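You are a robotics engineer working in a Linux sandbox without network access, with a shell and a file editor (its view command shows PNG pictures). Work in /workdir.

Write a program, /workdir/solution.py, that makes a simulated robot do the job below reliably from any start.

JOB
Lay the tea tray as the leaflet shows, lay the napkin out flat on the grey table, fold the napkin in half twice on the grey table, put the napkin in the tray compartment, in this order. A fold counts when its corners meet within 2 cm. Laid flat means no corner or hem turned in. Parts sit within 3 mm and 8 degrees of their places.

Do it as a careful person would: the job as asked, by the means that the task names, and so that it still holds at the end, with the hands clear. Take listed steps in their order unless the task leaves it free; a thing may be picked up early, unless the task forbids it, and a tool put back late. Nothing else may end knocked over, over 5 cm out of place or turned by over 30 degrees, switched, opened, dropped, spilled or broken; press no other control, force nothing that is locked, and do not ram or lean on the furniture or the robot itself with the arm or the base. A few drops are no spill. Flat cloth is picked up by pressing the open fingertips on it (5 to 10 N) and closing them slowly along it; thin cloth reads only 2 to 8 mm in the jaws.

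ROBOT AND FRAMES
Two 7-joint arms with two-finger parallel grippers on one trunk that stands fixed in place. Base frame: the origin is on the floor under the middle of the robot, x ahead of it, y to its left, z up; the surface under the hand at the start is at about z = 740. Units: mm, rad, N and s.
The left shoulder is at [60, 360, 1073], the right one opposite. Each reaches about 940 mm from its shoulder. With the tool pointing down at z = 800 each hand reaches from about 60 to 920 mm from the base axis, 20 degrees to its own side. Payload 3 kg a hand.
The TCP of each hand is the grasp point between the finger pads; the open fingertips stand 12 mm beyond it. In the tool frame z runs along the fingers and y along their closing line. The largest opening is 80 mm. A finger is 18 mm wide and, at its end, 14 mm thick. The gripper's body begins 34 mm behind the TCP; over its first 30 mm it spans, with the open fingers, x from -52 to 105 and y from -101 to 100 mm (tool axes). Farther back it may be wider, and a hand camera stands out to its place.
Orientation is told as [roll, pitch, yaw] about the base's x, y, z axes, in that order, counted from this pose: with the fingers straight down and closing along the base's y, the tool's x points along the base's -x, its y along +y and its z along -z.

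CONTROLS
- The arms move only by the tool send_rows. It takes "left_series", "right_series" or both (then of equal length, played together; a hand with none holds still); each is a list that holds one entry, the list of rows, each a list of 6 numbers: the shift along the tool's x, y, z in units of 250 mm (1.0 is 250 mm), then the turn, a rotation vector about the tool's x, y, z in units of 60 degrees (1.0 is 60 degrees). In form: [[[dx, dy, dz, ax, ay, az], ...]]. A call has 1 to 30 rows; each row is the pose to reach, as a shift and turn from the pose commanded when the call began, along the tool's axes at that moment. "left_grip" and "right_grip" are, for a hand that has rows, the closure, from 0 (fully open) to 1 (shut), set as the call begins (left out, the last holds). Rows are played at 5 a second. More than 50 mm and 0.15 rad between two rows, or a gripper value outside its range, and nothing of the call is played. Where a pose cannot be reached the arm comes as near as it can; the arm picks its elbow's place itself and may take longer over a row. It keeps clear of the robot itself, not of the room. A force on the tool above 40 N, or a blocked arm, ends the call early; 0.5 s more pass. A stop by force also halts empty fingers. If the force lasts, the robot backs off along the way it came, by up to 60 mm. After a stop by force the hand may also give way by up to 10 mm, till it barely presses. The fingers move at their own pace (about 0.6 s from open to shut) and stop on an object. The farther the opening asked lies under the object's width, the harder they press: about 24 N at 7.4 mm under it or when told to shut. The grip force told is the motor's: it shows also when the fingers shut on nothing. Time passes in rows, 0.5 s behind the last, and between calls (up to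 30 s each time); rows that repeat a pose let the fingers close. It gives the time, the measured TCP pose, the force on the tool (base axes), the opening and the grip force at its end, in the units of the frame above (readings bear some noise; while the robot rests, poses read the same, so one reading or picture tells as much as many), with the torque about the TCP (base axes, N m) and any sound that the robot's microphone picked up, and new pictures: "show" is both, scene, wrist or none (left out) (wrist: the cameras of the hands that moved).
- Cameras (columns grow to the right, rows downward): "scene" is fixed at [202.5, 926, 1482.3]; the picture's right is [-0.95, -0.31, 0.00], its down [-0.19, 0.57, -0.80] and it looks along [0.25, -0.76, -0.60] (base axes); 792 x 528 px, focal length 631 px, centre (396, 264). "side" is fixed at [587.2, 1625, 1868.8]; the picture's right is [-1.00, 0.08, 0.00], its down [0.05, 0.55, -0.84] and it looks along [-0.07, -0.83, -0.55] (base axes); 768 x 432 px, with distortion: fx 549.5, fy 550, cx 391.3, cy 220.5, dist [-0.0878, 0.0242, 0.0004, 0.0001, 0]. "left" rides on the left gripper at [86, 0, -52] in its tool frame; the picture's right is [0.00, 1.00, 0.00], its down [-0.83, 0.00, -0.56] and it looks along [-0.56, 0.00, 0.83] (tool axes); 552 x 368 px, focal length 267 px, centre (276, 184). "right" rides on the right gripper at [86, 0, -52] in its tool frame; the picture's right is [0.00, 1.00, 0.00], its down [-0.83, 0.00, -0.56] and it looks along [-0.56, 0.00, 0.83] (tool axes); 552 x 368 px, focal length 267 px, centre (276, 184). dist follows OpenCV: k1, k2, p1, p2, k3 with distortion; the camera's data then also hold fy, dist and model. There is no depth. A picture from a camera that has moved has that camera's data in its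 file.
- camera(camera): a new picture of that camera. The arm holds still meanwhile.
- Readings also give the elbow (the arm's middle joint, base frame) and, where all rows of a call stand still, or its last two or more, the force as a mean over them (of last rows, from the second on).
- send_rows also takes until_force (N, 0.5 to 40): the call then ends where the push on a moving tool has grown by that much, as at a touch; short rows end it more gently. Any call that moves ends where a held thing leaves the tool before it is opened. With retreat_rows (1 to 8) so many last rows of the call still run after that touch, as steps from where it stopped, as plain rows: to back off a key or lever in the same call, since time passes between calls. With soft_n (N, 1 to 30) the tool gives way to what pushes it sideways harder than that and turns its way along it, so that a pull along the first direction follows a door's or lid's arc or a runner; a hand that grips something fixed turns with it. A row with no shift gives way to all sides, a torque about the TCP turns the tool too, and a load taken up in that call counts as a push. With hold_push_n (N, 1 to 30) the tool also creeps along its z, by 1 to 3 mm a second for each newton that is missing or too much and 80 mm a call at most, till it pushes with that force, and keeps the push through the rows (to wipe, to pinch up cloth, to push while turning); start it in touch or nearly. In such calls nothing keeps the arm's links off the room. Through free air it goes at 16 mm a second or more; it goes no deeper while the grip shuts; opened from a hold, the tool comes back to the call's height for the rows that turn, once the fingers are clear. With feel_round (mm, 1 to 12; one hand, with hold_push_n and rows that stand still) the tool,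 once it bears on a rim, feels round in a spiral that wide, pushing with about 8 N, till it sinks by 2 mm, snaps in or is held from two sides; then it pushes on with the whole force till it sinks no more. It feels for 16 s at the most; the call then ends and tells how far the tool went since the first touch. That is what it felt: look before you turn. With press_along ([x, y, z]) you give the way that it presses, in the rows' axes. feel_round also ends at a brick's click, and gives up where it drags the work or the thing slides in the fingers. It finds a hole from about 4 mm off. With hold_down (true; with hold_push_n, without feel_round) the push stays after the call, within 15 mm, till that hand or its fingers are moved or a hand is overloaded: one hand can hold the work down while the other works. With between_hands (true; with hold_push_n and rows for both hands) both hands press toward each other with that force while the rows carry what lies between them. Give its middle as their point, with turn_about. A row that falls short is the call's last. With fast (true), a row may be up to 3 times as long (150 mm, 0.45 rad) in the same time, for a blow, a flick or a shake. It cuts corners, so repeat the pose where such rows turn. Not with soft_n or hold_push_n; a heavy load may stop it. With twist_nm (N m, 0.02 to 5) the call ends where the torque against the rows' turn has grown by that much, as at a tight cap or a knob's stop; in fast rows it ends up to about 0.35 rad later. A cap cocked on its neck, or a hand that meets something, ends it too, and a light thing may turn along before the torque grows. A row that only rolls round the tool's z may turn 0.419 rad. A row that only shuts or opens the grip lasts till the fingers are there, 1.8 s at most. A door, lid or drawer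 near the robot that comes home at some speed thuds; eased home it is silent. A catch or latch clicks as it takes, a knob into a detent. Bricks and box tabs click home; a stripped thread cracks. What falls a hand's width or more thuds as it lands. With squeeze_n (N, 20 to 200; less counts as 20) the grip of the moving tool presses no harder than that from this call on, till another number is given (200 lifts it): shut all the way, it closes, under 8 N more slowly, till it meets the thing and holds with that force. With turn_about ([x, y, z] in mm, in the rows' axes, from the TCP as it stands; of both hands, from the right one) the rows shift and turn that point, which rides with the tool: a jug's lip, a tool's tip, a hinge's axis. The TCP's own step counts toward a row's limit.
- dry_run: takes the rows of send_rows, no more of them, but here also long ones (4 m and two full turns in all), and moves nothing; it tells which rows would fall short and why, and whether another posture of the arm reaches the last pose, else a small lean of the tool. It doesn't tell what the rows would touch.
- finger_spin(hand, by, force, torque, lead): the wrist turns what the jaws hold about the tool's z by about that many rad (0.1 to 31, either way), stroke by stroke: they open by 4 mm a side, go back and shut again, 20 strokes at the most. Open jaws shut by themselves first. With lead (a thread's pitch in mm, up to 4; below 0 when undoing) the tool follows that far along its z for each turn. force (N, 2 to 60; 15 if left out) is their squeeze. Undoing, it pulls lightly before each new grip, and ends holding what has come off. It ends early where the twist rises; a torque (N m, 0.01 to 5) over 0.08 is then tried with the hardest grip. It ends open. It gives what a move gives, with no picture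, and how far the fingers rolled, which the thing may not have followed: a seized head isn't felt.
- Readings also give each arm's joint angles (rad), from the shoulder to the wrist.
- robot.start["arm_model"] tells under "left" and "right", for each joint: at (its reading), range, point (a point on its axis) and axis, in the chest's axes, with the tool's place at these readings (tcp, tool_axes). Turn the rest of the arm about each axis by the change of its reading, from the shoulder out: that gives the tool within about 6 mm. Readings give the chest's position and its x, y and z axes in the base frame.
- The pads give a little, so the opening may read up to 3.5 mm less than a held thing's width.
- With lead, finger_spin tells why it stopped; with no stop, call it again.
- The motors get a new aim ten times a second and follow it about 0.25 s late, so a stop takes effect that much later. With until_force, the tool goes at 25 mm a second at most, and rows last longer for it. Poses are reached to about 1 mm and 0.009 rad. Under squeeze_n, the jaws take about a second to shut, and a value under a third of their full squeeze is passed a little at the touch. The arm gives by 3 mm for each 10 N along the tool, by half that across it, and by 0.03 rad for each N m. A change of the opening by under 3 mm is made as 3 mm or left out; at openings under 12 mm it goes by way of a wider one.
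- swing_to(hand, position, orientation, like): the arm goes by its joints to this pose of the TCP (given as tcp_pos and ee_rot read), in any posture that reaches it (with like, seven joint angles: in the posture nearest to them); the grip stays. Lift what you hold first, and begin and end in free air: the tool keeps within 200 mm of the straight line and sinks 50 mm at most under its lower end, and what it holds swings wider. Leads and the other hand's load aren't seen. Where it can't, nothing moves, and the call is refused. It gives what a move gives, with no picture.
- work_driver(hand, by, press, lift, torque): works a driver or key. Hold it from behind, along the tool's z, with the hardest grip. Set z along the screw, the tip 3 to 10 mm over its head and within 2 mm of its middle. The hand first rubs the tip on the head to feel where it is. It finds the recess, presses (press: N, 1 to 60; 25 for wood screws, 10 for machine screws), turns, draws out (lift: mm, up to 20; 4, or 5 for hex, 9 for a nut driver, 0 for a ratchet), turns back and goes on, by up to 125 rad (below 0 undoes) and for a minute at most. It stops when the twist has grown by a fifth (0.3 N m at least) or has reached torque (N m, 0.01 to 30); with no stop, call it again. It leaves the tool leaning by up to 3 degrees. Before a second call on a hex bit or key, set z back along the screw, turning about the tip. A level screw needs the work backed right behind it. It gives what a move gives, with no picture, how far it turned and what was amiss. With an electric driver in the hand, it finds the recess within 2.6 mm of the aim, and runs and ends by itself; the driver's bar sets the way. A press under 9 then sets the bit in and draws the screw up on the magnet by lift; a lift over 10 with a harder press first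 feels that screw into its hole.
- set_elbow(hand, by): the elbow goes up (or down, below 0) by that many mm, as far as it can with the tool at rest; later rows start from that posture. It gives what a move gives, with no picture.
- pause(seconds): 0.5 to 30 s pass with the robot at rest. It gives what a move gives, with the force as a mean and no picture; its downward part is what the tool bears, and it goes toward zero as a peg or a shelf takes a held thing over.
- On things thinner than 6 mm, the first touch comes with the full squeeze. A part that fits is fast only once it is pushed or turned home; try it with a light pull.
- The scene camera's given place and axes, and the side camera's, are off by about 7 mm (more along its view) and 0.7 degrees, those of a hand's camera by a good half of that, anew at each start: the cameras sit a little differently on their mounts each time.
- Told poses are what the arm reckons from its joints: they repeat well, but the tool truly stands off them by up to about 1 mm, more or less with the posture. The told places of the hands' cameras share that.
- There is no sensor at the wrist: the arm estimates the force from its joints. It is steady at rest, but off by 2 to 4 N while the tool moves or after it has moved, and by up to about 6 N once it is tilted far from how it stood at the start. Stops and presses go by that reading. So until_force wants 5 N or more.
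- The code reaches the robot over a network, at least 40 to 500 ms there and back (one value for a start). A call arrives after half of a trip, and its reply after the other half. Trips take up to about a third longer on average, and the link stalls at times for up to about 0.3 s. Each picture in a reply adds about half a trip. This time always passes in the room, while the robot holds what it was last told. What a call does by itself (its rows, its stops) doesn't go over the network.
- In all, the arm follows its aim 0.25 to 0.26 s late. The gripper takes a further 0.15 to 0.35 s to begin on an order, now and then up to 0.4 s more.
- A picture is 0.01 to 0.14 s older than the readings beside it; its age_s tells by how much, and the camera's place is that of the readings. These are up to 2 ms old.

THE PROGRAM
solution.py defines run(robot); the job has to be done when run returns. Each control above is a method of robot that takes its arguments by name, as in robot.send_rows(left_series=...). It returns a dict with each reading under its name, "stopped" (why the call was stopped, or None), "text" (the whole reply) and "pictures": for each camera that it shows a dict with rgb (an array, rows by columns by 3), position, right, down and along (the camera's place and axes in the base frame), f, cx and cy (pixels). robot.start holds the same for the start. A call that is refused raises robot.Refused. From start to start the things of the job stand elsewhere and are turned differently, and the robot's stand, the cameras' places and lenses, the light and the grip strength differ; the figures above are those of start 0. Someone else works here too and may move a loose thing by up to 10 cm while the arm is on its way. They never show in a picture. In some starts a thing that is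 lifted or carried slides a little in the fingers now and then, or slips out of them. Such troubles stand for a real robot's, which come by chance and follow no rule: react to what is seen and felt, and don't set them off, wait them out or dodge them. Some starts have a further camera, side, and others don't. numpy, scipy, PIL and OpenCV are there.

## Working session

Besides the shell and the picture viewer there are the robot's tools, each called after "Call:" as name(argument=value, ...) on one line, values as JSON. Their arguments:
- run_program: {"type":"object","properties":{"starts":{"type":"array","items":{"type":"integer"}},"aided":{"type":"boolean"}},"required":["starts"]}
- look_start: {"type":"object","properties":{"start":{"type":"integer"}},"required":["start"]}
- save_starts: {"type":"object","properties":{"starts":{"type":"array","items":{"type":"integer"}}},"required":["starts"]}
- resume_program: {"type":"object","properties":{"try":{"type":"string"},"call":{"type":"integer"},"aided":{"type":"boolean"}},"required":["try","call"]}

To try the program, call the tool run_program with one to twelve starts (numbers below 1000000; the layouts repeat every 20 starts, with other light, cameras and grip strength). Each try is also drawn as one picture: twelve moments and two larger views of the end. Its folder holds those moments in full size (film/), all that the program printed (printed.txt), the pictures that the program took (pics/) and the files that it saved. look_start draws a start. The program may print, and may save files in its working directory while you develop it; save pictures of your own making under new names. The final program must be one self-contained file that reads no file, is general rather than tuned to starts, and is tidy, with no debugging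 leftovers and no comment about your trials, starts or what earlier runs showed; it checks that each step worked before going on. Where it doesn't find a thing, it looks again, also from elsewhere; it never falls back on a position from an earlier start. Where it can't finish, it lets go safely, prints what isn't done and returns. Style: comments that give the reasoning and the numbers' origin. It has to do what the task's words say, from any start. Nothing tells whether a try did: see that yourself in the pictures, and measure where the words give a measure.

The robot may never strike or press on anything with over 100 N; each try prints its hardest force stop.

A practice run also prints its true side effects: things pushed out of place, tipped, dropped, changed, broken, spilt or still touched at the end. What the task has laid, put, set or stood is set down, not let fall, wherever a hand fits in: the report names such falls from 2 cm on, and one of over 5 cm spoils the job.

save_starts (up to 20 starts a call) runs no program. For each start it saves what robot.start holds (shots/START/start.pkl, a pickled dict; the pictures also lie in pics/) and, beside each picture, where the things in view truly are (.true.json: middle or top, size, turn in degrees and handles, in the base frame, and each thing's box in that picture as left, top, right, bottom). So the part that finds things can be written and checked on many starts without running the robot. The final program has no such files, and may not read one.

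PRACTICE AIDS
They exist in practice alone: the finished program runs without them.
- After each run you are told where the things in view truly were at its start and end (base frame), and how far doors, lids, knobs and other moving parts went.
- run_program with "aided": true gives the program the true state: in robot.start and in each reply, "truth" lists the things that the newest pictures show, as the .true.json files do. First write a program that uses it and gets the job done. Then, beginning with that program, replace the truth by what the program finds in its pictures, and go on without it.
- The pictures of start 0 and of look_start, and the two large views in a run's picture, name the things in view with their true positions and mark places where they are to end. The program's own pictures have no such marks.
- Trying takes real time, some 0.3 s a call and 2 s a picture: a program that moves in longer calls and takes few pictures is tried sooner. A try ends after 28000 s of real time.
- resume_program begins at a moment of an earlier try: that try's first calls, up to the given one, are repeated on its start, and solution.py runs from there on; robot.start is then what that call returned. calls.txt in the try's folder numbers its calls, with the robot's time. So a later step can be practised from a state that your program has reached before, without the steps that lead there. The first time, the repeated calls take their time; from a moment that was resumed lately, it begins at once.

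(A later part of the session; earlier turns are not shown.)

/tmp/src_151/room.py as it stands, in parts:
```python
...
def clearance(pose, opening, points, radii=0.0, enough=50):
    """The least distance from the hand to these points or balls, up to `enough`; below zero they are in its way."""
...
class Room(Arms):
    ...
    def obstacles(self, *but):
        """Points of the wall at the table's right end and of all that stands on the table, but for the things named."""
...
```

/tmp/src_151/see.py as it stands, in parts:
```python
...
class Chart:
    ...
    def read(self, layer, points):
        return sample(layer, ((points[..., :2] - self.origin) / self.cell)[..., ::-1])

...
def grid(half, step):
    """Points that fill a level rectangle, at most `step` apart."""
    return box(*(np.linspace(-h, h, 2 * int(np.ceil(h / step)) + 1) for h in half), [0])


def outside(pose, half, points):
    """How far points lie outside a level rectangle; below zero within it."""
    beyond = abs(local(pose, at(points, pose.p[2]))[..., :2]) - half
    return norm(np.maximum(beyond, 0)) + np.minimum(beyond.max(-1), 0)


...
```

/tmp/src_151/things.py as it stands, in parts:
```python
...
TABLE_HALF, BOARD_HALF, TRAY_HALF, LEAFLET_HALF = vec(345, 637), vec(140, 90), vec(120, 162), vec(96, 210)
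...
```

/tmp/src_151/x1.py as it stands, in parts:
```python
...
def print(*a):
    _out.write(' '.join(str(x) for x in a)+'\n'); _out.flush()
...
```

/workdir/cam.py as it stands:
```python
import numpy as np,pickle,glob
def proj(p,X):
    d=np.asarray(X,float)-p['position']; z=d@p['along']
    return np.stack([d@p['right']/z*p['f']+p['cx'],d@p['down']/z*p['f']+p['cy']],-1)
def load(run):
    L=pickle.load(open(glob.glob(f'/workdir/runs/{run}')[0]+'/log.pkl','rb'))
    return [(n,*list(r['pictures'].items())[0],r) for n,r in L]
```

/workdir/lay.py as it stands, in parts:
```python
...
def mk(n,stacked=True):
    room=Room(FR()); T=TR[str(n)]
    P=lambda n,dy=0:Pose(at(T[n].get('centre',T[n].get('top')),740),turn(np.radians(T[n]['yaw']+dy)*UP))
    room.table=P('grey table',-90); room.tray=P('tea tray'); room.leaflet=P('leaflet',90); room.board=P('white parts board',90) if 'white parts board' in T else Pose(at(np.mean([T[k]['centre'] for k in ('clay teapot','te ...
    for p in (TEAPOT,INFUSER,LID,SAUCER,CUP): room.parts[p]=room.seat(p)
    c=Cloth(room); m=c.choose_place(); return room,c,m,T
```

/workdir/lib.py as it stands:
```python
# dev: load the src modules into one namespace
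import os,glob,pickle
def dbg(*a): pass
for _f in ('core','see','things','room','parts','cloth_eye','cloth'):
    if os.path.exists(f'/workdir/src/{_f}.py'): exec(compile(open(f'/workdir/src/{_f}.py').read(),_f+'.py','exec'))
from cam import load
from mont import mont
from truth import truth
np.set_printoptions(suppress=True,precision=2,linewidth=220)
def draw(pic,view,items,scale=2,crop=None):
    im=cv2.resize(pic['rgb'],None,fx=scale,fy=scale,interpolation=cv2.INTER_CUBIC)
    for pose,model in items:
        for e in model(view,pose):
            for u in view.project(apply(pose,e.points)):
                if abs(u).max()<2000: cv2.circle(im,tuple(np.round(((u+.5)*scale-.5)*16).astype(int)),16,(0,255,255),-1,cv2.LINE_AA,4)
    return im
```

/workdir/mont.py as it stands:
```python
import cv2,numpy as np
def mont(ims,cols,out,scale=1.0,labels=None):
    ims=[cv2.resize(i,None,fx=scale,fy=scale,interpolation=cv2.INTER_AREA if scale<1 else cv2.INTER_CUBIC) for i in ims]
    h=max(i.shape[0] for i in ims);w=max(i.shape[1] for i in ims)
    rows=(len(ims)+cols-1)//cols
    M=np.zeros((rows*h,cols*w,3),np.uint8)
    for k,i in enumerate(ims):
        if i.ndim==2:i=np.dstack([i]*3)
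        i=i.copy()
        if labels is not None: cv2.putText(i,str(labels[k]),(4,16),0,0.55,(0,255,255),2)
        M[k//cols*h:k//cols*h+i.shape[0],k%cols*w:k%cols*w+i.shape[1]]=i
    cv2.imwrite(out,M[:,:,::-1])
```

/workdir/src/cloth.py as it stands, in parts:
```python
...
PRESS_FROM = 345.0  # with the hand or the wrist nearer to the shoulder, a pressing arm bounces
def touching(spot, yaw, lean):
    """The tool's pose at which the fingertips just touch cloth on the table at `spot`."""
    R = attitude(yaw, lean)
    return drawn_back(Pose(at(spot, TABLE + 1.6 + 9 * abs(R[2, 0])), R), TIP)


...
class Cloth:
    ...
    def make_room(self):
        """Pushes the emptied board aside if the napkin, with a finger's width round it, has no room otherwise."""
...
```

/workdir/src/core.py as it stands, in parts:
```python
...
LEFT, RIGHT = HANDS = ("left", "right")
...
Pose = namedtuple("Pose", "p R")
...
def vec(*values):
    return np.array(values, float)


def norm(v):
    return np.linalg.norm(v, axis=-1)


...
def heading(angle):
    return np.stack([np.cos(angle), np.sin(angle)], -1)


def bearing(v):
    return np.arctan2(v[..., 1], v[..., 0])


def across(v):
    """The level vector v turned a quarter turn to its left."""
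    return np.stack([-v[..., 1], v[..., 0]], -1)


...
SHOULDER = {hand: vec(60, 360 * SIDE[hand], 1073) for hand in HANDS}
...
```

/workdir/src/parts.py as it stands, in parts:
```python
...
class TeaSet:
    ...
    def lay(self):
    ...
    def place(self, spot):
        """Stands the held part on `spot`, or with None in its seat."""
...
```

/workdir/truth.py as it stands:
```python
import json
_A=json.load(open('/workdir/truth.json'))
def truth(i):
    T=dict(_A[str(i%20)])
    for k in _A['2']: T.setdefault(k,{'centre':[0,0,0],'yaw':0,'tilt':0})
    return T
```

```bash
cd /workdir && cat feas.py; cat src/room.py
```

```text
exec(open('/workdir/lay.py').read())
from multiprocessing import Pool
class S(Sheet):
    def __init__(s,tips):
        s.tips=s.frame=tips; s.middle=tips.mean(0); s.handles=[Corner(t,None,1) for t in tips]
    excess=lambda s,k:0
    fold_line=Sheet.mirror_line
    def within(s,line):
        e=unit(np.roll(s.tips,-1,0)-s.tips); return line[np.min([(line-t)@across(k) for t,k in zip(s.tips,e)],0)>11]
def one(L):
    room,c,m,T=mk(L)
    if m<20:
        c.push_board=lambda g: setattr(room,'board',Pose(g,room.board.R)); c.make_room()
    o='L%d %s'%(L,c.place); s=S(c.place+DIAGONALS*160)
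    msgs=[]; globals()['dbg']=lambda *a: msgs.append(a)
    class Stop(Exception): pass
    def stop(p,*a): c.p=p; raise Stop
    c.approach=stop
    def tr(f,*a):
        try: f(*a)
        except Stop: return ' '+' '.join(str(np.round(x,2)) if isinstance(x,float) else str(x) for x in msgs[-1]).replace('np.float64','')
        except Failed: return ' FAIL'
    o+=tr(c.first_fold,s)
    l,r=(fingertips(c.p[h][-4]) for h in HANDS); u=unit(l-r); n=across(u); mid=(l+r)/2-66*n
    o+=tr(c.second_fold,S(mid+DIAGONALS@vec(160*u,80*n)))+' d%d'%norm(fingertips(c.p[LEFT][0])-SHOULDER[LEFT][:2])
    l,r=(fingertips(c.p[h][-1]) for h in HANDS); u=unit(l-r); n=across(u); mid=(l+r)/2-66*n
    o+=' mid%s edge%d'%(mid.round(),-outside(room.table,TABLE_HALF,mid+84*n))+str(tr(c.knock_up,S(mid+DIAGONALS@vec(84*u,84*n))))
    o+=tr(c.stow,S(mid+DIAGONALS@vec(84*u,84*n)))+' %.2f'%norm(yaw_and_lean(*[(h,p[0]) for h,p in c.p.items()][0])[1])
    o+=' T'+str([next((k for k,r in enumerate(((160, -160), (130, -160), (160, -130), (130, -130), (95, -130), (130, -95), (0,))) if c.stance([quarter_turn(c.place+q*heading(e*np.pi/4),c.place,e) for q in r],60)),None) for e in (1,-1)])
    return o.replace('FOLD','F').replace('lean','').replace("'",'').replace('(','').replace(')','').replace(',','')
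with Pool(2) as P:
    for o in P.imap(one,range(20)): print(o)


# ---------------------------------------------------------------- the room


def eye_pose(target, distance, yaw=0.0, tilt=0.0):
    """The tool's pose at which its camera looks at `target`, `tilt` ahead of straight down."""
    R = attitude(yaw, (CAMERA_PITCH - tilt) * heading(yaw))
    return Pose(target - distance * (R @ CAMERA.R)[:, 2] - R @ CAMERA.p, R)


# Between them these two views cover the table's front half. A hand with nothing to do waits here.
LOOKOUT = {LEFT: eye_pose(vec(510, 420, TABLE), 440), RIGHT: eye_pose(vec(510, -290, TABLE), 440)}
HANDS_APART = 230.0  # two half widths of a hand, and some air


def hand_boxes(opening):
    """Fingers, palm, camera and wrist as boxes: least and greatest x, half width in y, and z of the front face."""
    finger = opening / 2
    return vec([-9, 9, finger + 14.5, TIP], [-11, 11, finger + 21, -6], [-11, 11, finger + 27, -14], [-20, 20, 101, -34],
               [-32, 32, 102, -42], [-52, 0, 18, -43], [0, 115, 20, -46], [-55, 55, 55, -100])


def clearance(pose, opening, points, radii=0.0, enough=50):
    """The least distance from the hand to these points or balls, up to `enough`; below zero they are in its way."""
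    near = norm(points - drawn_back(pose, 130).p) - radii < 180 + enough
    x, y, z = local(pose, points[near]).T
    x_low, x_high, half, front = hand_boxes(opening).T[..., None]
    back = np.where(front > -100, -115, -280)
    beyond = np.stack([np.maximum(x_low - x, x - x_high), abs(y) - half, np.maximum(z - front, back - z)], -1)
    distances = norm(np.maximum(beyond, 0)) + np.minimum(beyond.max(-1), 0)
    return np.min(distances - np.broadcast_to(radii, near.shape)[near], initial=enough)


def hand_corners(pose, opening):
    return apply(pose, np.vstack([box((low, high), (-half, half), [z]) for low, high, half, z in hand_boxes(opening)]))


def arm_balls(hand, pose):
    """Centres and radii of balls that fill the arm from the hand up to the elbow. The forearm bulges inward."""
    (wrist, slope), top = wrist_of(hand, pose), drawn_back(pose, WRIST_BACK).p
    inward = SIDE[hand] * np.cross(pose.R[:, 2], unit(top - wrist))
    upward = np.sin(slope) * UP - np.cos(slope) * unit(at(wrist - SHOULDER[hand], 0))
    balls = [(drawn_back(pose, back).p, 52) for back in (110, 155, 200, 245)]
    balls += [(wrist + up * upward + aside * inward, radius) for up, aside, radius in
              ((0, 0, 56), (0, 75, 52), (70, 85, 42), (140, 80, 40), (210, 40, 58), (290, 0, 62), (393, 0, 100))]
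    return map(np.array, zip(*balls))


def arm_gap(poses, opening):
    """The least distance between the two arms, with the hands at these poses."""
    balls = {hand: tuple(arm_balls(hand, poses[hand])) for hand in HANDS}
    (left, left_radii), (right, right_radii) = balls.values()
    gaps = [np.min(norm(left[:, None] - right) - left_radii[:, None] - right_radii)]
    shell = np.vstack([box(np.linspace(low, high, 4), np.linspace(-half, half, 7), (z, z - 40))
                       for low, high, half, z in hand_boxes(opening)])
    for hand in HANDS:
        gaps.append(clearance(poses[OTHER[hand]], opening, apply(poses[hand], shell), enough=100))
        gaps.append(clearance(poses[OTHER[hand]], opening, *balls[hand], enough=100))
    return min(gaps)


def above(hand, point, height, yaw):
    """The pose that points at `point` from `height`, as nearly straight down as the arm's reach allows."""
    outward = unit((point - SHOULDER[hand])[:2])
    poses = [drawn_back(Pose(point, attitude(yaw, lean * outward)), height) for lean in np.linspace(-0.6, 0.6, 13)]
    return max(poses, key=lambda pose: min(comfort(hand, pose), 0.4) - 0.2 * norm(lean_of(-pose.R[:, 2])))


class Room(Arms):
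    """Keeps track of where things are, and moves the hands clear of them."""

    def __init__(self, robot):
        super().__init__(robot)
        self.chart = Chart(vec(550, 0), vec(400, 850), 3.0)  # all that the arms reach
        self.mount, self.parts, self.seated = {}, {}, set()
        self.table = self.leaflet = self.board = self.tray = None
        self.napkin = np.zeros((0, 3))
        self.false_leads = []  # places where the part now wanted seemed to be, but from close by was not

    # ------------------------------------------------------------ looking

    def look(self, hand):
        picture = self.robot.camera(camera=hand)["pictures"][hand]
        if hand not in self.mount:
            self.mount[hand] = rough_mount(picture)
        view = View(picture, self.mount[hand]).hide_fingers(self.width(hand))
        if self.leaflet:  # its pictures of the things must not pass for the things
            view.hide(self.leaflet_points())
        return view

    def vantage(self, hand, point, height, yaw):
        """As above(), but as much nearer to the lookout as keeps the hand off the wall and the leaflet."""
        obstacles = self.obstacles()
        poses = (above(hand, point + share * (LOOKOUT[hand].p - point), height * (1 - share), yaw) for share in np.arange(0, 1, 0.1))
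        return next((pose for pose in poses if clearance(pose, 80, obstacles) > 20), LOOKOUT[hand])

    def look_round(self, hand, point, height, turns=(-0.8, 0.8)):
        """Pictures of a place from above it; turning the wrist takes the camera round it."""
        yaws = bearing(point - SHOULDER[hand]) - SIDE[hand] * 0.3 + vec(*turns)
        now = yaw_and_lean(hand, self.pose(hand))[0]
        views = []
        for yaw in yaws if abs(yaws[0] - now) < abs(yaws[-1] - now) else yaws[::-1]:
            self.go(hand, self.vantage(hand, point, height, yaw), opening=80)
            views.append(self.look(hand))
        return views

    def survey(self):
        """Finds the table and what is on it, and the hand cameras' true mounts."""
        views = []
        for poses in ({hand: eye_pose(vec(690, 50 + 230 * SIDE[hand], TABLE), 490, tilt=0.45) for hand in HANDS}, LOOKOUT):
            self.move({hand: [pose, pose] for hand, pose in poses.items()}, opening=80)
            views += [self.look(hand) for hand in HANDS]
        chart, slopes = self.chart, self.chart.slopes(views, TABLE)
        # The robot's own base plate has an edge like the table's front, but beyond that comes the darker floor.
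        bright = mean_seen([chart.lay(view, np.minimum(view.channels[LIGHT] / np.median(view.channels[LIGHT]), 0.9), TABLE) for view in views])
        front = grid((20, TABLE_HALF[1] - 100), 6) + vec(30 - TABLE_HALF[0], 0, 0)
        self.table = chart.best_pose(lambda R: chart.outline(slopes, TABLE_HALF, R) * chart.around(bright, front @ R.T), range(-4, 5))
        self.find_tray(views)
        slopes *= self.bare_table(views)[..., None]

        def leaflet_foot(R):
            # Of all the lines on the leaflet, only its foot has plain table in front of it.
            rise, foot = chart.rising(slopes, R[:, 0]), vec(-LEAFLET_HALF[0], 0, 0)
            return (chart.around(rise, (grid((0, LEAFLET_HALF[1]), 3) + foot) @ R.T)
                    - chart.around(rise, (grid((6, LEAFLET_HALF[1]), 3) + foot - vec(16, 0, 0)) @ R.T))
        self.leaflet = chart.best_pose(leaflet_foot, range(-20, 21))
        self.find_board(views)
        for hand, name, model in ((LEFT, "board", board_edges), (RIGHT, "tray", tray_edges)):
            own = views[HANDS.index(hand)::2] + self.look_round(hand, getattr(self, name).p, 270, (-1.3, 0, 1.3))
            self.mount[hand], pose = fine_mount([view.picture for view in own], self.mount[hand], getattr(self, name), model)
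            setattr(self, name, pose)
            self.go(hand, LOOKOUT[hand])
            dbg("MOUNT", hand, self.mount[hand] * [1, 1, 1, 57, 57, 57], off(name, pose))
        dbg("ROOM", off("table", self.table), off("leaflet", self.leaflet))

    def on_table(self, points, margin=15):
        return outside(self.table, TABLE_HALF, points) < -margin

    def bare_table(self, views):
        """The chart's cells that are on the table and clear of the tray and the napkin."""
        return (self.on_table(self.chart.points) & (outside(self.tray, TRAY_HALF, self.chart.points) > 20)
                & ~grown(self.chart.share(views, "yellow", TABLE) > 0, 3))

    def find_tray(self, views):
        chart = self.chart
        wood = chart.share(views, "wood", TABLE + 16) * self.on_table(chart.points, 10)
        rough = chart.best_pose(lambda R: chart.around(wood, grid(TRAY_HALF, chart.cell) @ R.T), range(0, 180, 3))
        poses = [fit(views, nudged(rough, vec(0, 0, 0, 0, 0, way)), tray_edges, LEVEL, (12, 7, 4, 2)) for way in (0, np.pi)]
        # The outline is the same either way round; the rings tell which it is.
        self.tray = max(poses, key=lambda pose: sum(
            scan([view], pose, lambda *seen: tray_edges(*seen)[-4:], grid((9, 9), 1.5), 2.5)[0] for view in views))
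        if chart.read(wood, apply(self.tray, grid(TRAY_HALF, 10))).mean() < 0.35:
            raise Failed("the tea tray is not to be seen")

    def find_board(self, views):
        chart = self.chart
        allowed = self.bare_table(views) & (outside(self.leaflet, LEAFLET_HALF + vec(0, 60), chart.points) > 20)
        slopes = chart.slopes(views, TABLE + BOARD_TOP) * allowed[..., None]
        rough = chart.best_pose(lambda R: chart.outline(slopes, BOARD_HALF, R), range(-90, 90, 3))
        self.board = fit(views, rough, board_edges, LEVEL, (6, 3))

    def overview(self):
        """Looks from both lookouts, and searches anew for whatever is not where it was."""
        for hand in HANDS:
            self.go(hand, LOOKOUT[hand], opening=80)
        views = [self.look(hand) for hand in HANDS]
        riding = {part: compose(inverse(self.tray), self.parts[part]) for part in self.seated}
        self.tray = fit(views, self.tray, tray_edges, LEVEL, (5, 2))
        dbg("TRAY", agreement(views[1:], self.tray, tray_edges)[0], off("tray", self.tray))
        if agreement(views[1:], self.tray, tray_edges)[0] < 0.45:
            self.find_tray(views)
        self.parts.update({part: compose(self.tray, pose) for part, pose in riding.items()})
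        self.find_napkin(views)
        self.find_parts(views)

    def find_napkin(self, views):
        """Points that the napkin may fill: those that every view shows yellow. Crumpled, it is about 60 mm high."""
        on_table = self.on_table(self.chart.points, 0)
        self.napkin = np.vstack([
            at(self.chart.points[::3, ::3][grown(on_table & (self.chart.share(views, "yellow", z) > 0.9), -2)[::3, ::3]], z)
            for z in TABLE + vec(5, 25, 45, 60)])

    def worth_a_look(self, points):
        return np.all([self.on_table(points)] + [norm(points - place[:2]) > 35 for place in self.false_leads], 0)

    def find_parts(self, views):
        """Confirms the parts that are still in their places, then searches what is left of the pictures for the others."""
        lost = []
        for part in (TEAPOT, CUP, LID, SAUCER, INFUSER):  # the most distinct first
            pose = self.parts.get(part)
            near = [view for view in views if pose and view.shows(apply(pose, part.points)).mean() > 0.6]
            if pose and (part in self.seated or not near or max(
                    likeness([view], fit([view], pose, part.edges, LEVEL, (4, 2)), part) for view in near) > 0.45):
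                continue
            lost.append(part)
            self.parts.pop(part, None)
        for view, (part, pose) in itertools.product(views, self.parts.items()):
            part.hide(view, pose)
        for part in lost:
            score, pose = find_part(views, part, self.chart, self.worth_a_look(self.chart.points), self.ground)
            dbg("FOUND", part.name, score, off(part, pose))
            if score > 0.45:
                self.parts[part] = pose
                for view in views:
                    part.hide(view, pose)

    # ------------------------------------------------------------ what is where

    def seat(self, part):
        """The part's place as the leaflet shows it. The teapot's handle (its x) points to the small ring."""
        support, offset = SEATS[part]
        return compose(self.tray if support is None else self.parts[support], Pose(offset, np.eye(3)))

    def sits(self, part, mm, degrees):
        """Whether the part is within these limits of its seat."""
        error = compose(inverse(self.seat(part)), self.parts[part])
        shift, twist = apply(error, part.middle) - part.middle, abs(bearing(error.R[:, 0])) * (part is TEAPOT)
        return max(norm(shift[:2]), abs(shift[2])) < mm and max(tilt_of(error), twist) < np.radians(degrees)

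    def ground(self, points):
        return (TABLE + BOARD_TOP * (outside(self.board, BOARD_HALF, points) < 0)
                + TRAY_FLOOR * (outside(self.tray, TRAY_HALF, points) < 0))

    def leaflet_points(self):
        face = grid(LEAFLET_HALF + vec(0, 15), 16)
        return apply(self.leaflet, at(face, np.minimum(1.55 * (face[:, 0] + LEAFLET_HALF[0]), LEAFLET_TOP)))  # it leans back 33 degrees

    def obstacles(self, *but):
        """Points of the wall at the table's right end and of all that stands on the table, but for the things named."""
        rims = [np.linspace(*ends, 70) for half in (TRAY_HALF, TRAY_HALF - TRAY_WALL) for _, _, ends in sides(half)]
        rims.append(grid((TRAY_HALF[0], TRAY_WALL / 2), 5) + vec(0, DIVIDER_Y, 0))
        wall = box(np.arange(-345, 345, 25), [-TABLE_HALF[1]], np.arange(0, 700, 25))
        return np.vstack([apply(self.tray, at(np.vstack(rims), TRAY_RIM)), apply(self.table, wall), self.leaflet_points(),
                          *([] if "napkin" in but else [self.napkin]),
                          *(apply(pose, part.points) for part, pose in self.parts.items() if part not in but)])

    # ------------------------------------------------------------ moving

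    def route(self, hand, goal, load):
        """Waypoints to `goal`: the straight line, or else the least rise and detour that keep clear and within reach.

        load: points of what the hand holds, in the tool frame.
        """
        start, obstacles, routes = self.pose(hand), self.obstacles(), []
        nearest = cKDTree(obstacles)

        def room_at(pose):
            room = min(clearance(pose, 80, obstacles), arm_gap({hand: pose, OTHER[hand]: self.pose(OTHER[hand])}, 80) / 2)
            if load is not None:
                room = min(room, nearest.query(apply(pose, load[::5]), distance_upper_bound=50)[0].min())
            return min(room / 15, 1 + 3 * comfort(hand, pose), 1)

        enough = min(room_at(start), room_at(goal)) - 0.1
        for rise, outward in itertools.product((None, 0, 40, 80, 130), (0, 70)):
            level = max(start.p[2], goal.p[2]) + (rise or 0)
            ends = [start, goal] if rise is None else [Pose(at(pose.p, level), pose.R) for pose in (start, goal)]
            middle = between(hand, *ends, [0.5])[0]
            points = [ends[0], shifted(middle, outward * unit(at(middle.p - SHOULDER[hand], 0))), ends[1], goal]
            room = min(room_at(pose) for a, b in zip([start] + points, points)
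                       for pose in between(hand, a, b, np.linspace(0, 1, rows_needed(hand, a, b, 25) + 1)[1:]))
            if room >= enough:
                return points
            routes.append((room, points))
        dbg("NO CLEAR ROUTE", enough, [r[0] for r in routes])
        return best_of(routes)

    def go(self, hand, goal, load=None, opening=None):
        """Through free air to `goal`."""
        def raised(pose):
            return Pose(at(pose.p, max(pose.p[2], TABLE + 150)), pose.R)  # above the lidded teapot

        # Straight lines wind the arm up little by little, till its elbow is at the wall or a joint at its
        # limit. So long ways with an empty hand go by the joints, and end in the plain posture.
        far = load is None and (norm((goal.p - self.pose(hand).p)[:2]) > 120 or norm(goal.p - self.pose(hand).p) > 170)
        for by_joints, outward in ((far, 0), (True, 0), (True, 120)):
            if by_joints:
                # Close under its shoulder the arm can jam at the ends of its wrist joints; outward it comes free.
                start = shifted(raised(self.pose(hand)), outward * unit(at(self.pose(hand).p - SHOULDER[hand], 0)))
                if norm(start.p - self.pose(hand).p) > 5:
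                    self.move({hand: start}, opening=opening)
                self.swing(hand, raised(goal))
            if rows_needed(hand, self.pose(hand), goal, 3) == 1 and (opening or 0) < self.width(hand) + 3:
                return
            if self.move({hand: self.route(hand, goal, load)}, step=47 if load is None else 35, opening=opening):
                return
            if "left the tool" in (self.reading["stopped"] or ""):
                raise Failed("it slipped out of the fingers")
        raise Failed(f"the {hand} hand does not get to its goal")
```

```bash
cd /workdir && ls -d */ | head -20; for d in $(ls -d tries/15[0-4]* runs/15[0-4]* 2>/dev/null); do echo $d $(stat -c %y $d/calls.txt | cut -c12-19) $(wc -l < $d/calls.txt) $(tail -1 $d/calls.txt | cut -c1-60); done; cat lay.py
```

```text
__pycache__/
pics/
runs/
shots/
src/
start0/
v/
runs/150_start4 00:00:00 292 292 542.3 s camera
runs/151_start72 00:00:00 654 654 1361.0 s send_rows
runs/151_start73 00:00:00 490 490 925.3 s swing_to
runs/151_start75 00:00:00 680 680 1102.0 s send_rows
runs/151_start78 00:00:00 429 429 722.2 s swing_to
runs/151_start80 00:00:00 598 598 1065.6 s swing_to
runs/151_start81 00:00:00 783 783 1366.9 s send_rows
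runs/151_start86 00:00:00 883 883 1517.8 s swing_to
runs/151_start87 00:00:00 1224 1224 2386.5 s swing_to
runs/151_start89 00:00:00 587 587 943.7 s send_rows
runs/151_start91 00:00:00 1030 1030 1772.5 s send_rows
runs/152_start4 00:00:00 240 240 465.9 s camera
runs/153_start4 00:00:00 241 241 469.0 s camera
runs/154_start4 00:00:00 241 241 467.4 s camera
exec(open('/workdir/lib.py').read())
import json
TR=json.load(open('/workdir/truth.json'))
class FR:
    start={}
def mk(n,stacked=True):
    room=Room(FR()); T=TR[str(n)]
    P=lambda n,dy=0:Pose(at(T[n].get('centre',T[n].get('top')),740),turn(np.radians(T[n]['yaw']+dy)*UP))
    room.table=P('grey table',-90); room.tray=P('tea tray'); room.leaflet=P('leaflet',90); room.board=P('white parts board',90) if 'white parts board' in T else Pose(at(np.mean([T[k]['centre'] for k in ('clay teapot','tea infuser','teapot lid','cup saucer','tea cup')],0),740),np.eye(3))
    for p in (TEAPOT,INFUSER,LID,SAUCER,CUP): room.parts[p]=room.seat(p)
    c=Cloth(room); m=c.choose_place(); return room,c,m,T
```

```bash
cd /workdir && cat lib.py | head -20; cat > /tmp/f12.py <<'E'
exec(open('/workdir/lay.py').read())
import sys
for L in range(20):
    room,c,m,T=mk(L)
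    if m<20:
        c.push_board=lambda g: setattr(room,'board',Pose(g,room.board.R)); c.make_room()
    o='L%d %s'%(L,c.place); n=0
    for twist, back, aside in itertools.product((-1.1, -1.16, -0.9), (20, 55), (40, 15, 60, -10)):
        goal = vec(max(c.place[0] - back, 465), c.place[1] - aside)
        way=heading(np.pi/2+twist)
        right, wrist = touching(goal - 72 * way, bearing(way), (0, 0)), goal + 145 * way
        if clearance(right, 64, room.obstacles("napkin")) < 6 or norm(wrist - SHOULDER[LEFT][:2]) < PRESS_FROM: continue
        strip=goal+grid((82,163),8)[:,:2]@vec(way,across(way))
        o+=' | %.2f %d %d tray%d leaf%d brd%d edge%d sh%d'%(twist,back,aside,outside(room.tray,TRAY_HALF,strip).min(),outside(room.leaflet,LEAFLET_HALF,strip).min(),outside(room.board,BOARD_HALF,strip).min(),-outside(room.table,TABLE_HALF,strip).max(),norm(goal+72*way-SHOULDER[LEFT][:2]))
        n+=1
        if n==3: break
    print(o)
E
python3 /tmp/f12.py; grep -h "^FOLD\|^PLACE" runs/151_start{87,89}/out.txt | cut -c1-100
```

```text
# dev: load the src modules into one namespace
import os,glob,pickle
def dbg(*a): pass
for _f in ('core','see','things','room','parts','cloth_eye','cloth'):
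    if os.path.exists(f'/workdir/src/{_f}.py'): exec(compile(open(f'/workdir/src/{_f}.py').read(),_f+'.py','exec'))
from cam import load
from mont import mont
from truth import truth
np.set_printoptions(suppress=True,precision=2,linewidth=220)
def draw(pic,view,items,scale=2,crop=None):
    im=cv2.resize(pic['rgb'],None,fx=scale,fy=scale,interpolation=cv2.INTER_CUBIC)
    for pose,model in items:
        for e in model(view,pose):
            for u in view.project(apply(pose,e.points)):
                if abs(u).max()<2000: cv2.circle(im,tuple(np.round(((u+.5)*scale-.5)*16).astype(int)),16,(0,255,255),-1,cv2.LINE_AA,4)
    return im
L0 [546. 128.] | -1.10 20 40 tray-36 leaf77 brd78 edge88 sh581 | -1.10 20 15 tray-11 leaf75 brd53 edge88 sh571 | -1.10 20 60 tray-56 leaf78 brd98 edge88 sh590
L1 [540. 104.] | -1.10 20 40 tray-10 leaf55 brd52 edge82 sh586 | -1.10 20 15 tray12 leaf58 brd27 edge82 sh575 | -1.10 20 60 tray-28 leaf53 brd72 edge82 sh595
L2 [546.  86.] | -1.10 20 40 tray-2 leaf85 brd110 edge88 sh600 | -1.10 20 15 tray22 leaf83 brd86 edge88 sh588 | -1.10 20 60 tray-21 leaf86 brd130 edge88 sh609
L3 [504. 146.] | -1.10 20 40 tray-27 leaf63 brd47 edge96 sh536 | -1.10 20 15 tray-2 leaf62 brd22 edge96 sh526 | -1.10 20 60 tray-47 leaf63 brd67 edge96 sh544
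L4 [528. 116.] | -1.10 20 40 tray-25 leaf57 brd121 edge120 sh570 | -1.10 20 15 tray-3 leaf57 brd96 edge120 sh559 | -1.10 20 60 tray-40 leaf57 brd141 edge120 sh579
L5 [498. 116.] | -1.10 20 40 tray-21 leaf71 brd54 edge90 sh543 | -1.10 20 15 tray2 leaf69 brd29 edge90 sh532 | -1.10 20 60 tray-40 leaf72 brd74 edge90 sh553
L6 [486. 122.] | -1.10 20 40 tray-31 leaf61 brd76 edge28 sh530 | -1.10 20 15 tray-6 leaf61 brd51 edge28 sh519 | -1.10 20 60 tray-51 leaf62 brd96 edge28 sh539
L7 [450. 236.] | -1.10 20 40 tray-37 leaf41 brd80 edge77 sh487 | -1.10 20 15 tray-12 leaf39 brd57 edge77 sh481 | -1.10 20 60 tray-57 leaf42 brd99 edge77 sh492
L8 [504.  32.] | -1.10 20 40 tray-31 leaf61 brd56 edge96 sh592 | -1.10 20 15 tray-6 leaf62 brd31 edge96 sh578 | -1.10 20 60 tray-51 leaf59 brd76 edge96 sh603
L9 [546. 206.] | -1.10 20 40 tray-20 leaf60 brd60 edge88 sh554 | -1.10 20 15 tray4 leaf61 brd35 edge88 sh547 | -1.10 20 60 tray-40 leaf59 brd80 edge88 sh560
L10 [498. 110.] | -1.10 20 40 tray5 leaf81 brd52 edge90 sh546 | -1.10 20 15 tray29 leaf78 brd27 edge90 sh535 | -1.10 20 60 tray-13 leaf82 brd72 edge90 sh556
L11 [552. 188.] | -1.10 20 40 tray-2 leaf66 brd46 edge94 sh565 | -1.10 20 15 tray19 leaf65 brd21 edge94 sh557 | -1.10 20 60 tray-20 leaf67 brd66 edge94 sh572
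L12 [534. 260.] | -1.10 20 40 tray-11 leaf72 brd45 edge76 sh529 | -1.10 20 15 tray7 leaf70 brd20 edge76 sh524 | -1.10 20 60 tray-28 leaf74 brd65 edge76 sh533
L13 [480. -46.] | -1.10 20 40 tray51 leaf53 brd52 edge77 sh625 | -1.10 20 15 tray76 leaf54 brd27 edge77 sh609 | -1.10 20 60 tray31 leaf52 brd72 edge77 sh638
L14 [540. 134.] | -1.10 20 40 tray32 leaf58 brd114 edge132 sh573 | -1.10 20 15 tray48 leaf58 brd89 edge132 sh564 | -1.10 20 60 tray19 leaf58 brd134 edge132 sh582
L15 [564. 176.] | -1.10 20 40 tray-8 leaf69 brd46 edge106 sh580 | -1.10 20 15 tray14 leaf71 brd21 edge106 sh572 | -1.10 20 60 tray-26 leaf68 brd66 edge106 sh587
L16 [480.  38.] | -1.10 20 40 tray-17 leaf59 brd172 edge27 sh573 | -1.10 20 15 tray7 leaf53 brd147 edge27 sh559 | -1.10 20 60 tray-36 leaf68 brd192 edge27 sh584
L17 [462.   8.] | -1.10 20 40 tray-1 leaf58 brd123 edge77 sh590 | -1.10 20 15 tray22 leaf57 brd98 edge77 sh576 | -1.10 20 60 tray-20 leaf62 brd143 edge77 sh603
L18 [540.  80.] | -1.10 20 40 tray-11 leaf96 brd93 edge82 sh597 | -1.10 20 15 tray12 leaf94 brd68 edge82 sh586 | -1.10 20 60 tray-30 leaf99 brd113 edge82 sh607
L19 [528. 164.] | -1.10 20 40 tray-16 leaf58 brd57 edge70 sh551 | -1.10 20 15 tray6 leaf58 brd33 edge70 sh542 | -1.10 20 60 tray-35 leaf58 brd77 edge70 sh558
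PLACE [444. 242.] 29.2
PLACE [ 468. -112.] -7.63
PLACE [444. 242.] 29.2
FOLD 1 lean [np.float64(0.5), np.float64(0.13)] -1.16 0 0 20 40
FOLD 2 lean [np.float64(0.28), np.float64(0.0)] len 142
FOLD 2 lean [np.float64(0.28), np.float64(0.13)] len 136
PLACE [552. 200.] 27.3
PLACE [564. 158.] -11.8
PLACE [552. 200.] 27.3
FOLD 1 lean [np.float64(0.5), np.float64(0.5)] -0.9 0 0 20 60
FOLD 2 lean [np.float64(0.36), np.float64(0.0)] len 138
```

```bash
cd /workdir && cat src/cloth_eye.py
```

```text
# ---------------------------------------------------------------- seeing the napkin

NAPKIN, PITCH = 315.0, 52.5  # length of its sides, and the distance between its pale stripes
FOLDED = {1: vec(163, 326), 2: vec(163, 163)}  # drawn quite smooth, the sides are 326 mm long
Flaw = namedtuple("Flaw", "hem width spot outward")
DIAGONALS = vec([1, 1], [-1, 1], [-1, -1], [1, -1])  # far left, near left, near right, far right
Corner = namedtuple("Corner", "tip inward sure")


def line_through(points):
    """A point and the direction of the best line through these points, and how far they stray from it."""
    middle = points.mean(0)
    _, spread, axes = np.linalg.svd(points - middle, full_matrices=False)
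    return middle, axes[0] * np.sign(axes[0] @ (points[-1] - points[0])), spread[1] / np.sqrt(len(points))


class Sheet:
    """The napkin as it lies, from views on either side of it."""

    def __init__(self, views, middle, ground=TABLE):
        self.level = ground + 1
        self.chart = chart = Chart(middle, vec(330, 380), 1.0)
        yellow = [chart.lay(view, view.colour("yellow"), self.level) for view in views]
        # What stands up shows at a different place in each view, so only what all of them show is under the cloth.
        mask = grown(grown(mean_seen(np.where(np.isnan(yellow), np.nan, np.greater(yellow, 0.5))) > 0.9, 7), -7)
        contours = cv2.findContours(mask.astype(np.uint8), cv2.RETR_EXTERNAL, cv2.CHAIN_APPROX_NONE)[0]
        if max(map(cv2.contourArea, contours), default=0) < 0.05 * NAPKIN ** 2:  # a heap covers a quarter
            raise Failed("the napkin is not to be seen")
        contour = max(contours, key=cv2.contourArea)
        self.mask = cv2.drawContours(np.zeros(mask.shape, np.uint8), [contour], 0, 1, -1) > 0
        ring = ndimage.gaussian_filter1d(contour[:, 0, ::-1] * chart.cell + chart.origin, 1.5, axis=0, mode="wrap")
        walked = np.cumsum(norm(ring - np.roll(ring, 1, 0)))
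        self.outline = np.column_stack([np.interp(np.arange(1, walked[-1]), walked, column) for column in ring.T])  # anticlockwise, 1 mm apart
        self.spread = self.mask.sum() * (chart.cell / NAPKIN) ** 2
        self.middle = chart.points[self.mask].mean(0)
        self.views = views = [view for view in views if view.shows(at(self.middle, self.level))] or views
        self.plain = [np.nanpercentile(chart.lay(view, view.saturation, self.level)[self.mask], 60) for view in views]
        self.depth = ndimage.distance_transform_edt(self.mask)
        self.handles = self.find_handles()
        self.tips = vec(*(corner.tip for corner in self.handles))
        self.skew = norm(self.tips[0] - self.tips[2]) - norm(self.tips[1] - self.tips[3])
        frame = cv2.minAreaRect(self.outline.astype(np.float32))
        self.frame, self.size = cv2.boxPoints(frame).astype(float), np.sort(frame[1])

    def excess(self, folds):
        """How much broader or longer it is than a napkin folded exactly; infinite if it has another shape altogether."""
        excess = self.size - FOLDED[folds]
        return excess.max() if abs(excess).max() < 40 and self.mask.sum() > 0.78 * self.size.prod() else np.inf

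    def side(self, way):
        """The middle of the frame's side that looks most that way, and the way it looks."""
        middles = (self.frame + np.roll(self.frame, 1, 0)) / 2
        outward = unit(middles - middles.mean(0))
        return max(zip(middles, outward), key=lambda pair: pair[1] @ way)

    def paleness(self, points, outward):
        """0 on plain yellow, 0.5 on a stripe and 1 on the table, in the two views from farthest `outward` that show each point."""
        points = at(points, self.level)
        order = sorted(zip(self.views, self.plain), key=lambda pair: -pair[0].camera.p[:2] @ outward)
        shown = np.array([view.shows(points) for view, _ in order])
        pale = shown * np.clip([1 - sample(view.saturation, view.project(points)) / plain for view, plain in order], 0, 1)
        counted = np.cumsum(shown, 0)
        return np.take_along_axis(pale, np.array([np.minimum(counted, rank).argmax(0) for rank in (1, 2)]), 0)

    def corner_at(self, index):
        """The corner that the outline makes here, and how sure it is that this is one of the napkin's own.

        Those are square and plain, and along their hems the first stripe comes after a whole pitch.
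        """
        tip = self.outline[index]
        ahead, back = (line_through(self.outline.take(index + way * np.arange(3, 18), 0, mode="wrap"))[1] for way in (1, -1))
        angle = (bearing(back) - bearing(ahead)) % (2 * np.pi)
        inward, striped, plain = heading(bearing(ahead) + angle / 2), [], []
        for way in (1, -1):
            start, along, stray = line_through(self.outline.take(index + way * np.arange(8, 48), 0, mode="wrap"))
            within, start = way * across(along), start + along * ((tip - start) @ along)
            hem = self.paleness(start + np.arange(9, 60)[:, None, None] * along + vec(9, 11, 13)[:, None] * within, -within).mean(-1).min(0)
            striped.append(np.clip((hem[36:].max() - hem[:29].max()) / 0.3, -1, 1) * np.clip(2.5 - stray, 0, 1))
            cell = self.paleness(start + box(range(9, 30, 2), range(9, 20, 2)) @ vec(along, within), -along - within)
            plain.append(np.clip(1.5 - cell.max(1).min() / 0.25, 0, 1))
        sure = np.max(np.multiply(striped, plain) * np.minimum(1 + np.flip(striped), 1)) * np.clip((2.35 - angle) / 0.45, 0, 1)
        return Corner(tip, inward, max(sure, 0.6 * np.clip((1.45 - angle) / 0.3, 0, 1)))

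    def corners(self):
        """Where the outline turns most sharply, anticlockwise."""
        ahead, back = (bearing(np.roll(self.outline, -14 * way, 0) - self.outline) for way in (1, -1))
        angles = (back - ahead) % (2 * np.pi)
        sharpest = angles == ndimage.minimum_filter1d(angles, 25, mode="wrap")
        return [self.corner_at(index) for index in np.flatnonzero(sharpest & (angles < 2.95))]

    def find_handles(self):
        """Four corners to spread it by, in the order of DIAGONALS: those that span most, by preference its own."""
        corners = self.corners()
        tips, _, sure = map(np.array, zip(*corners))
        fours = np.array(list(itertools.combinations(range(len(corners)), 4)))
        a, b, c, d = tips[fours.T]
        four = fours[np.argmax(np.sum(across(c - a) * (d - b), 1) * np.prod(1 + 0.6 * sure[fours], 1))]
        four = max((np.roll(four, k) for k in range(4)), key=lambda order: np.sum(tips[order] * DIAGONALS))
        return [corners[k] for k in four]

    def foothold(self, point, depth=12):
        """The nearest spot that is at least `depth` within the outline."""
        spots = self.chart.points[self.depth > depth]
        return spots[norm(spots - point).argmin()]

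    def mirror_line(self, side):
        """Points, 1 mm apart, along the line that halves the side after corner `side`."""
        a, b, c, d = np.roll(self.tips, -side, 0)
        breadth, length = a + d - b - c, c + d - a - b
        line = unit(norm(length) * length - norm(breadth) * across(breadth))
        return self.within(self.tips.mean(0) + np.arange(-200, 200)[:, None] * line)

    def fold_line(self, side):
        """The same line, told more exactly by the middle stripe, which runs 2.5 mm beside it."""
        line, offsets, reach = self.mirror_line(side), np.arange(-22, 23), np.arange(200)[:, None]
        lead, steps = across(line[1] - line[0]), np.arange(len(line))
        pale = sum(self.paleness(line[:, None] + offsets[:, None] * lead, way * lead).mean(0) for way in (1, -1))
        slope, start = siegelslopes(offsets[ndimage.gaussian_filter(pale, (4, 1.5)).argmax(1)][::3], steps[::3])
        stripe = line + np.outer(start + slope * steps, lead)
        ahead, behind = (self.chart.read(self.mask, stripe[:, None] + way * reach * lead).sum(1) for way in (1, -1))
        return stripe + np.clip(np.median(ahead - behind) / 2, -2.5, 2.5) * lead

    def within(self, line):
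        """The points of a line at which a finger, 18 mm wide, stands wholly on the cloth."""
        return line[self.chart.read(self.depth, line) > 11]

    def flaws(self):
        """Places on the outline where cloth is missing: between the hem and its first stripe, or from the width."""
        depths = np.arange(-40, 400)
        for a, b, c, d in (np.roll(self.tips, -side, 0) for side in range(4)):
            steps = np.arange(4, max(norm(b - a) - 3, 5), 3)
            shares = steps[:, None] / norm(b - a)
            ways = unit((1 - shares) * (d - a) + shares * (c - b))
            strip = (a + shares * (b - a))[:, None] + depths[:, None] * ways[:, None]
            cloth = self.chart.read(self.mask, strip) > 0.5
            pale = ndimage.uniform_filter(self.paleness(strip[:, :180], -ways.mean(0)).mean(0), (7, 3), mode="nearest")
            edges = np.minimum(cloth.argmax(1), 110)
            hems = PITCH - 15 - vec(*(profile[edge + 15:edge + 64].argmax() for profile, edge in zip(pale, edges)))
            hems -= np.clip(np.percentile(hems, 30), -3, 3)  # the pattern is 2.5 mm off the napkin's middle
            widths = (NAPKIN - len(depths) + edges + cloth[:, ::-1].argmax(1)) * (np.minimum(steps, steps[::-1]) > 30)
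            yield from (Flaw(hem, width, points[edge], -way)
                        for hem, width, points, edge, way in zip(hems, widths, strip, edges, ways) if hem > 7 or width > 9)
```

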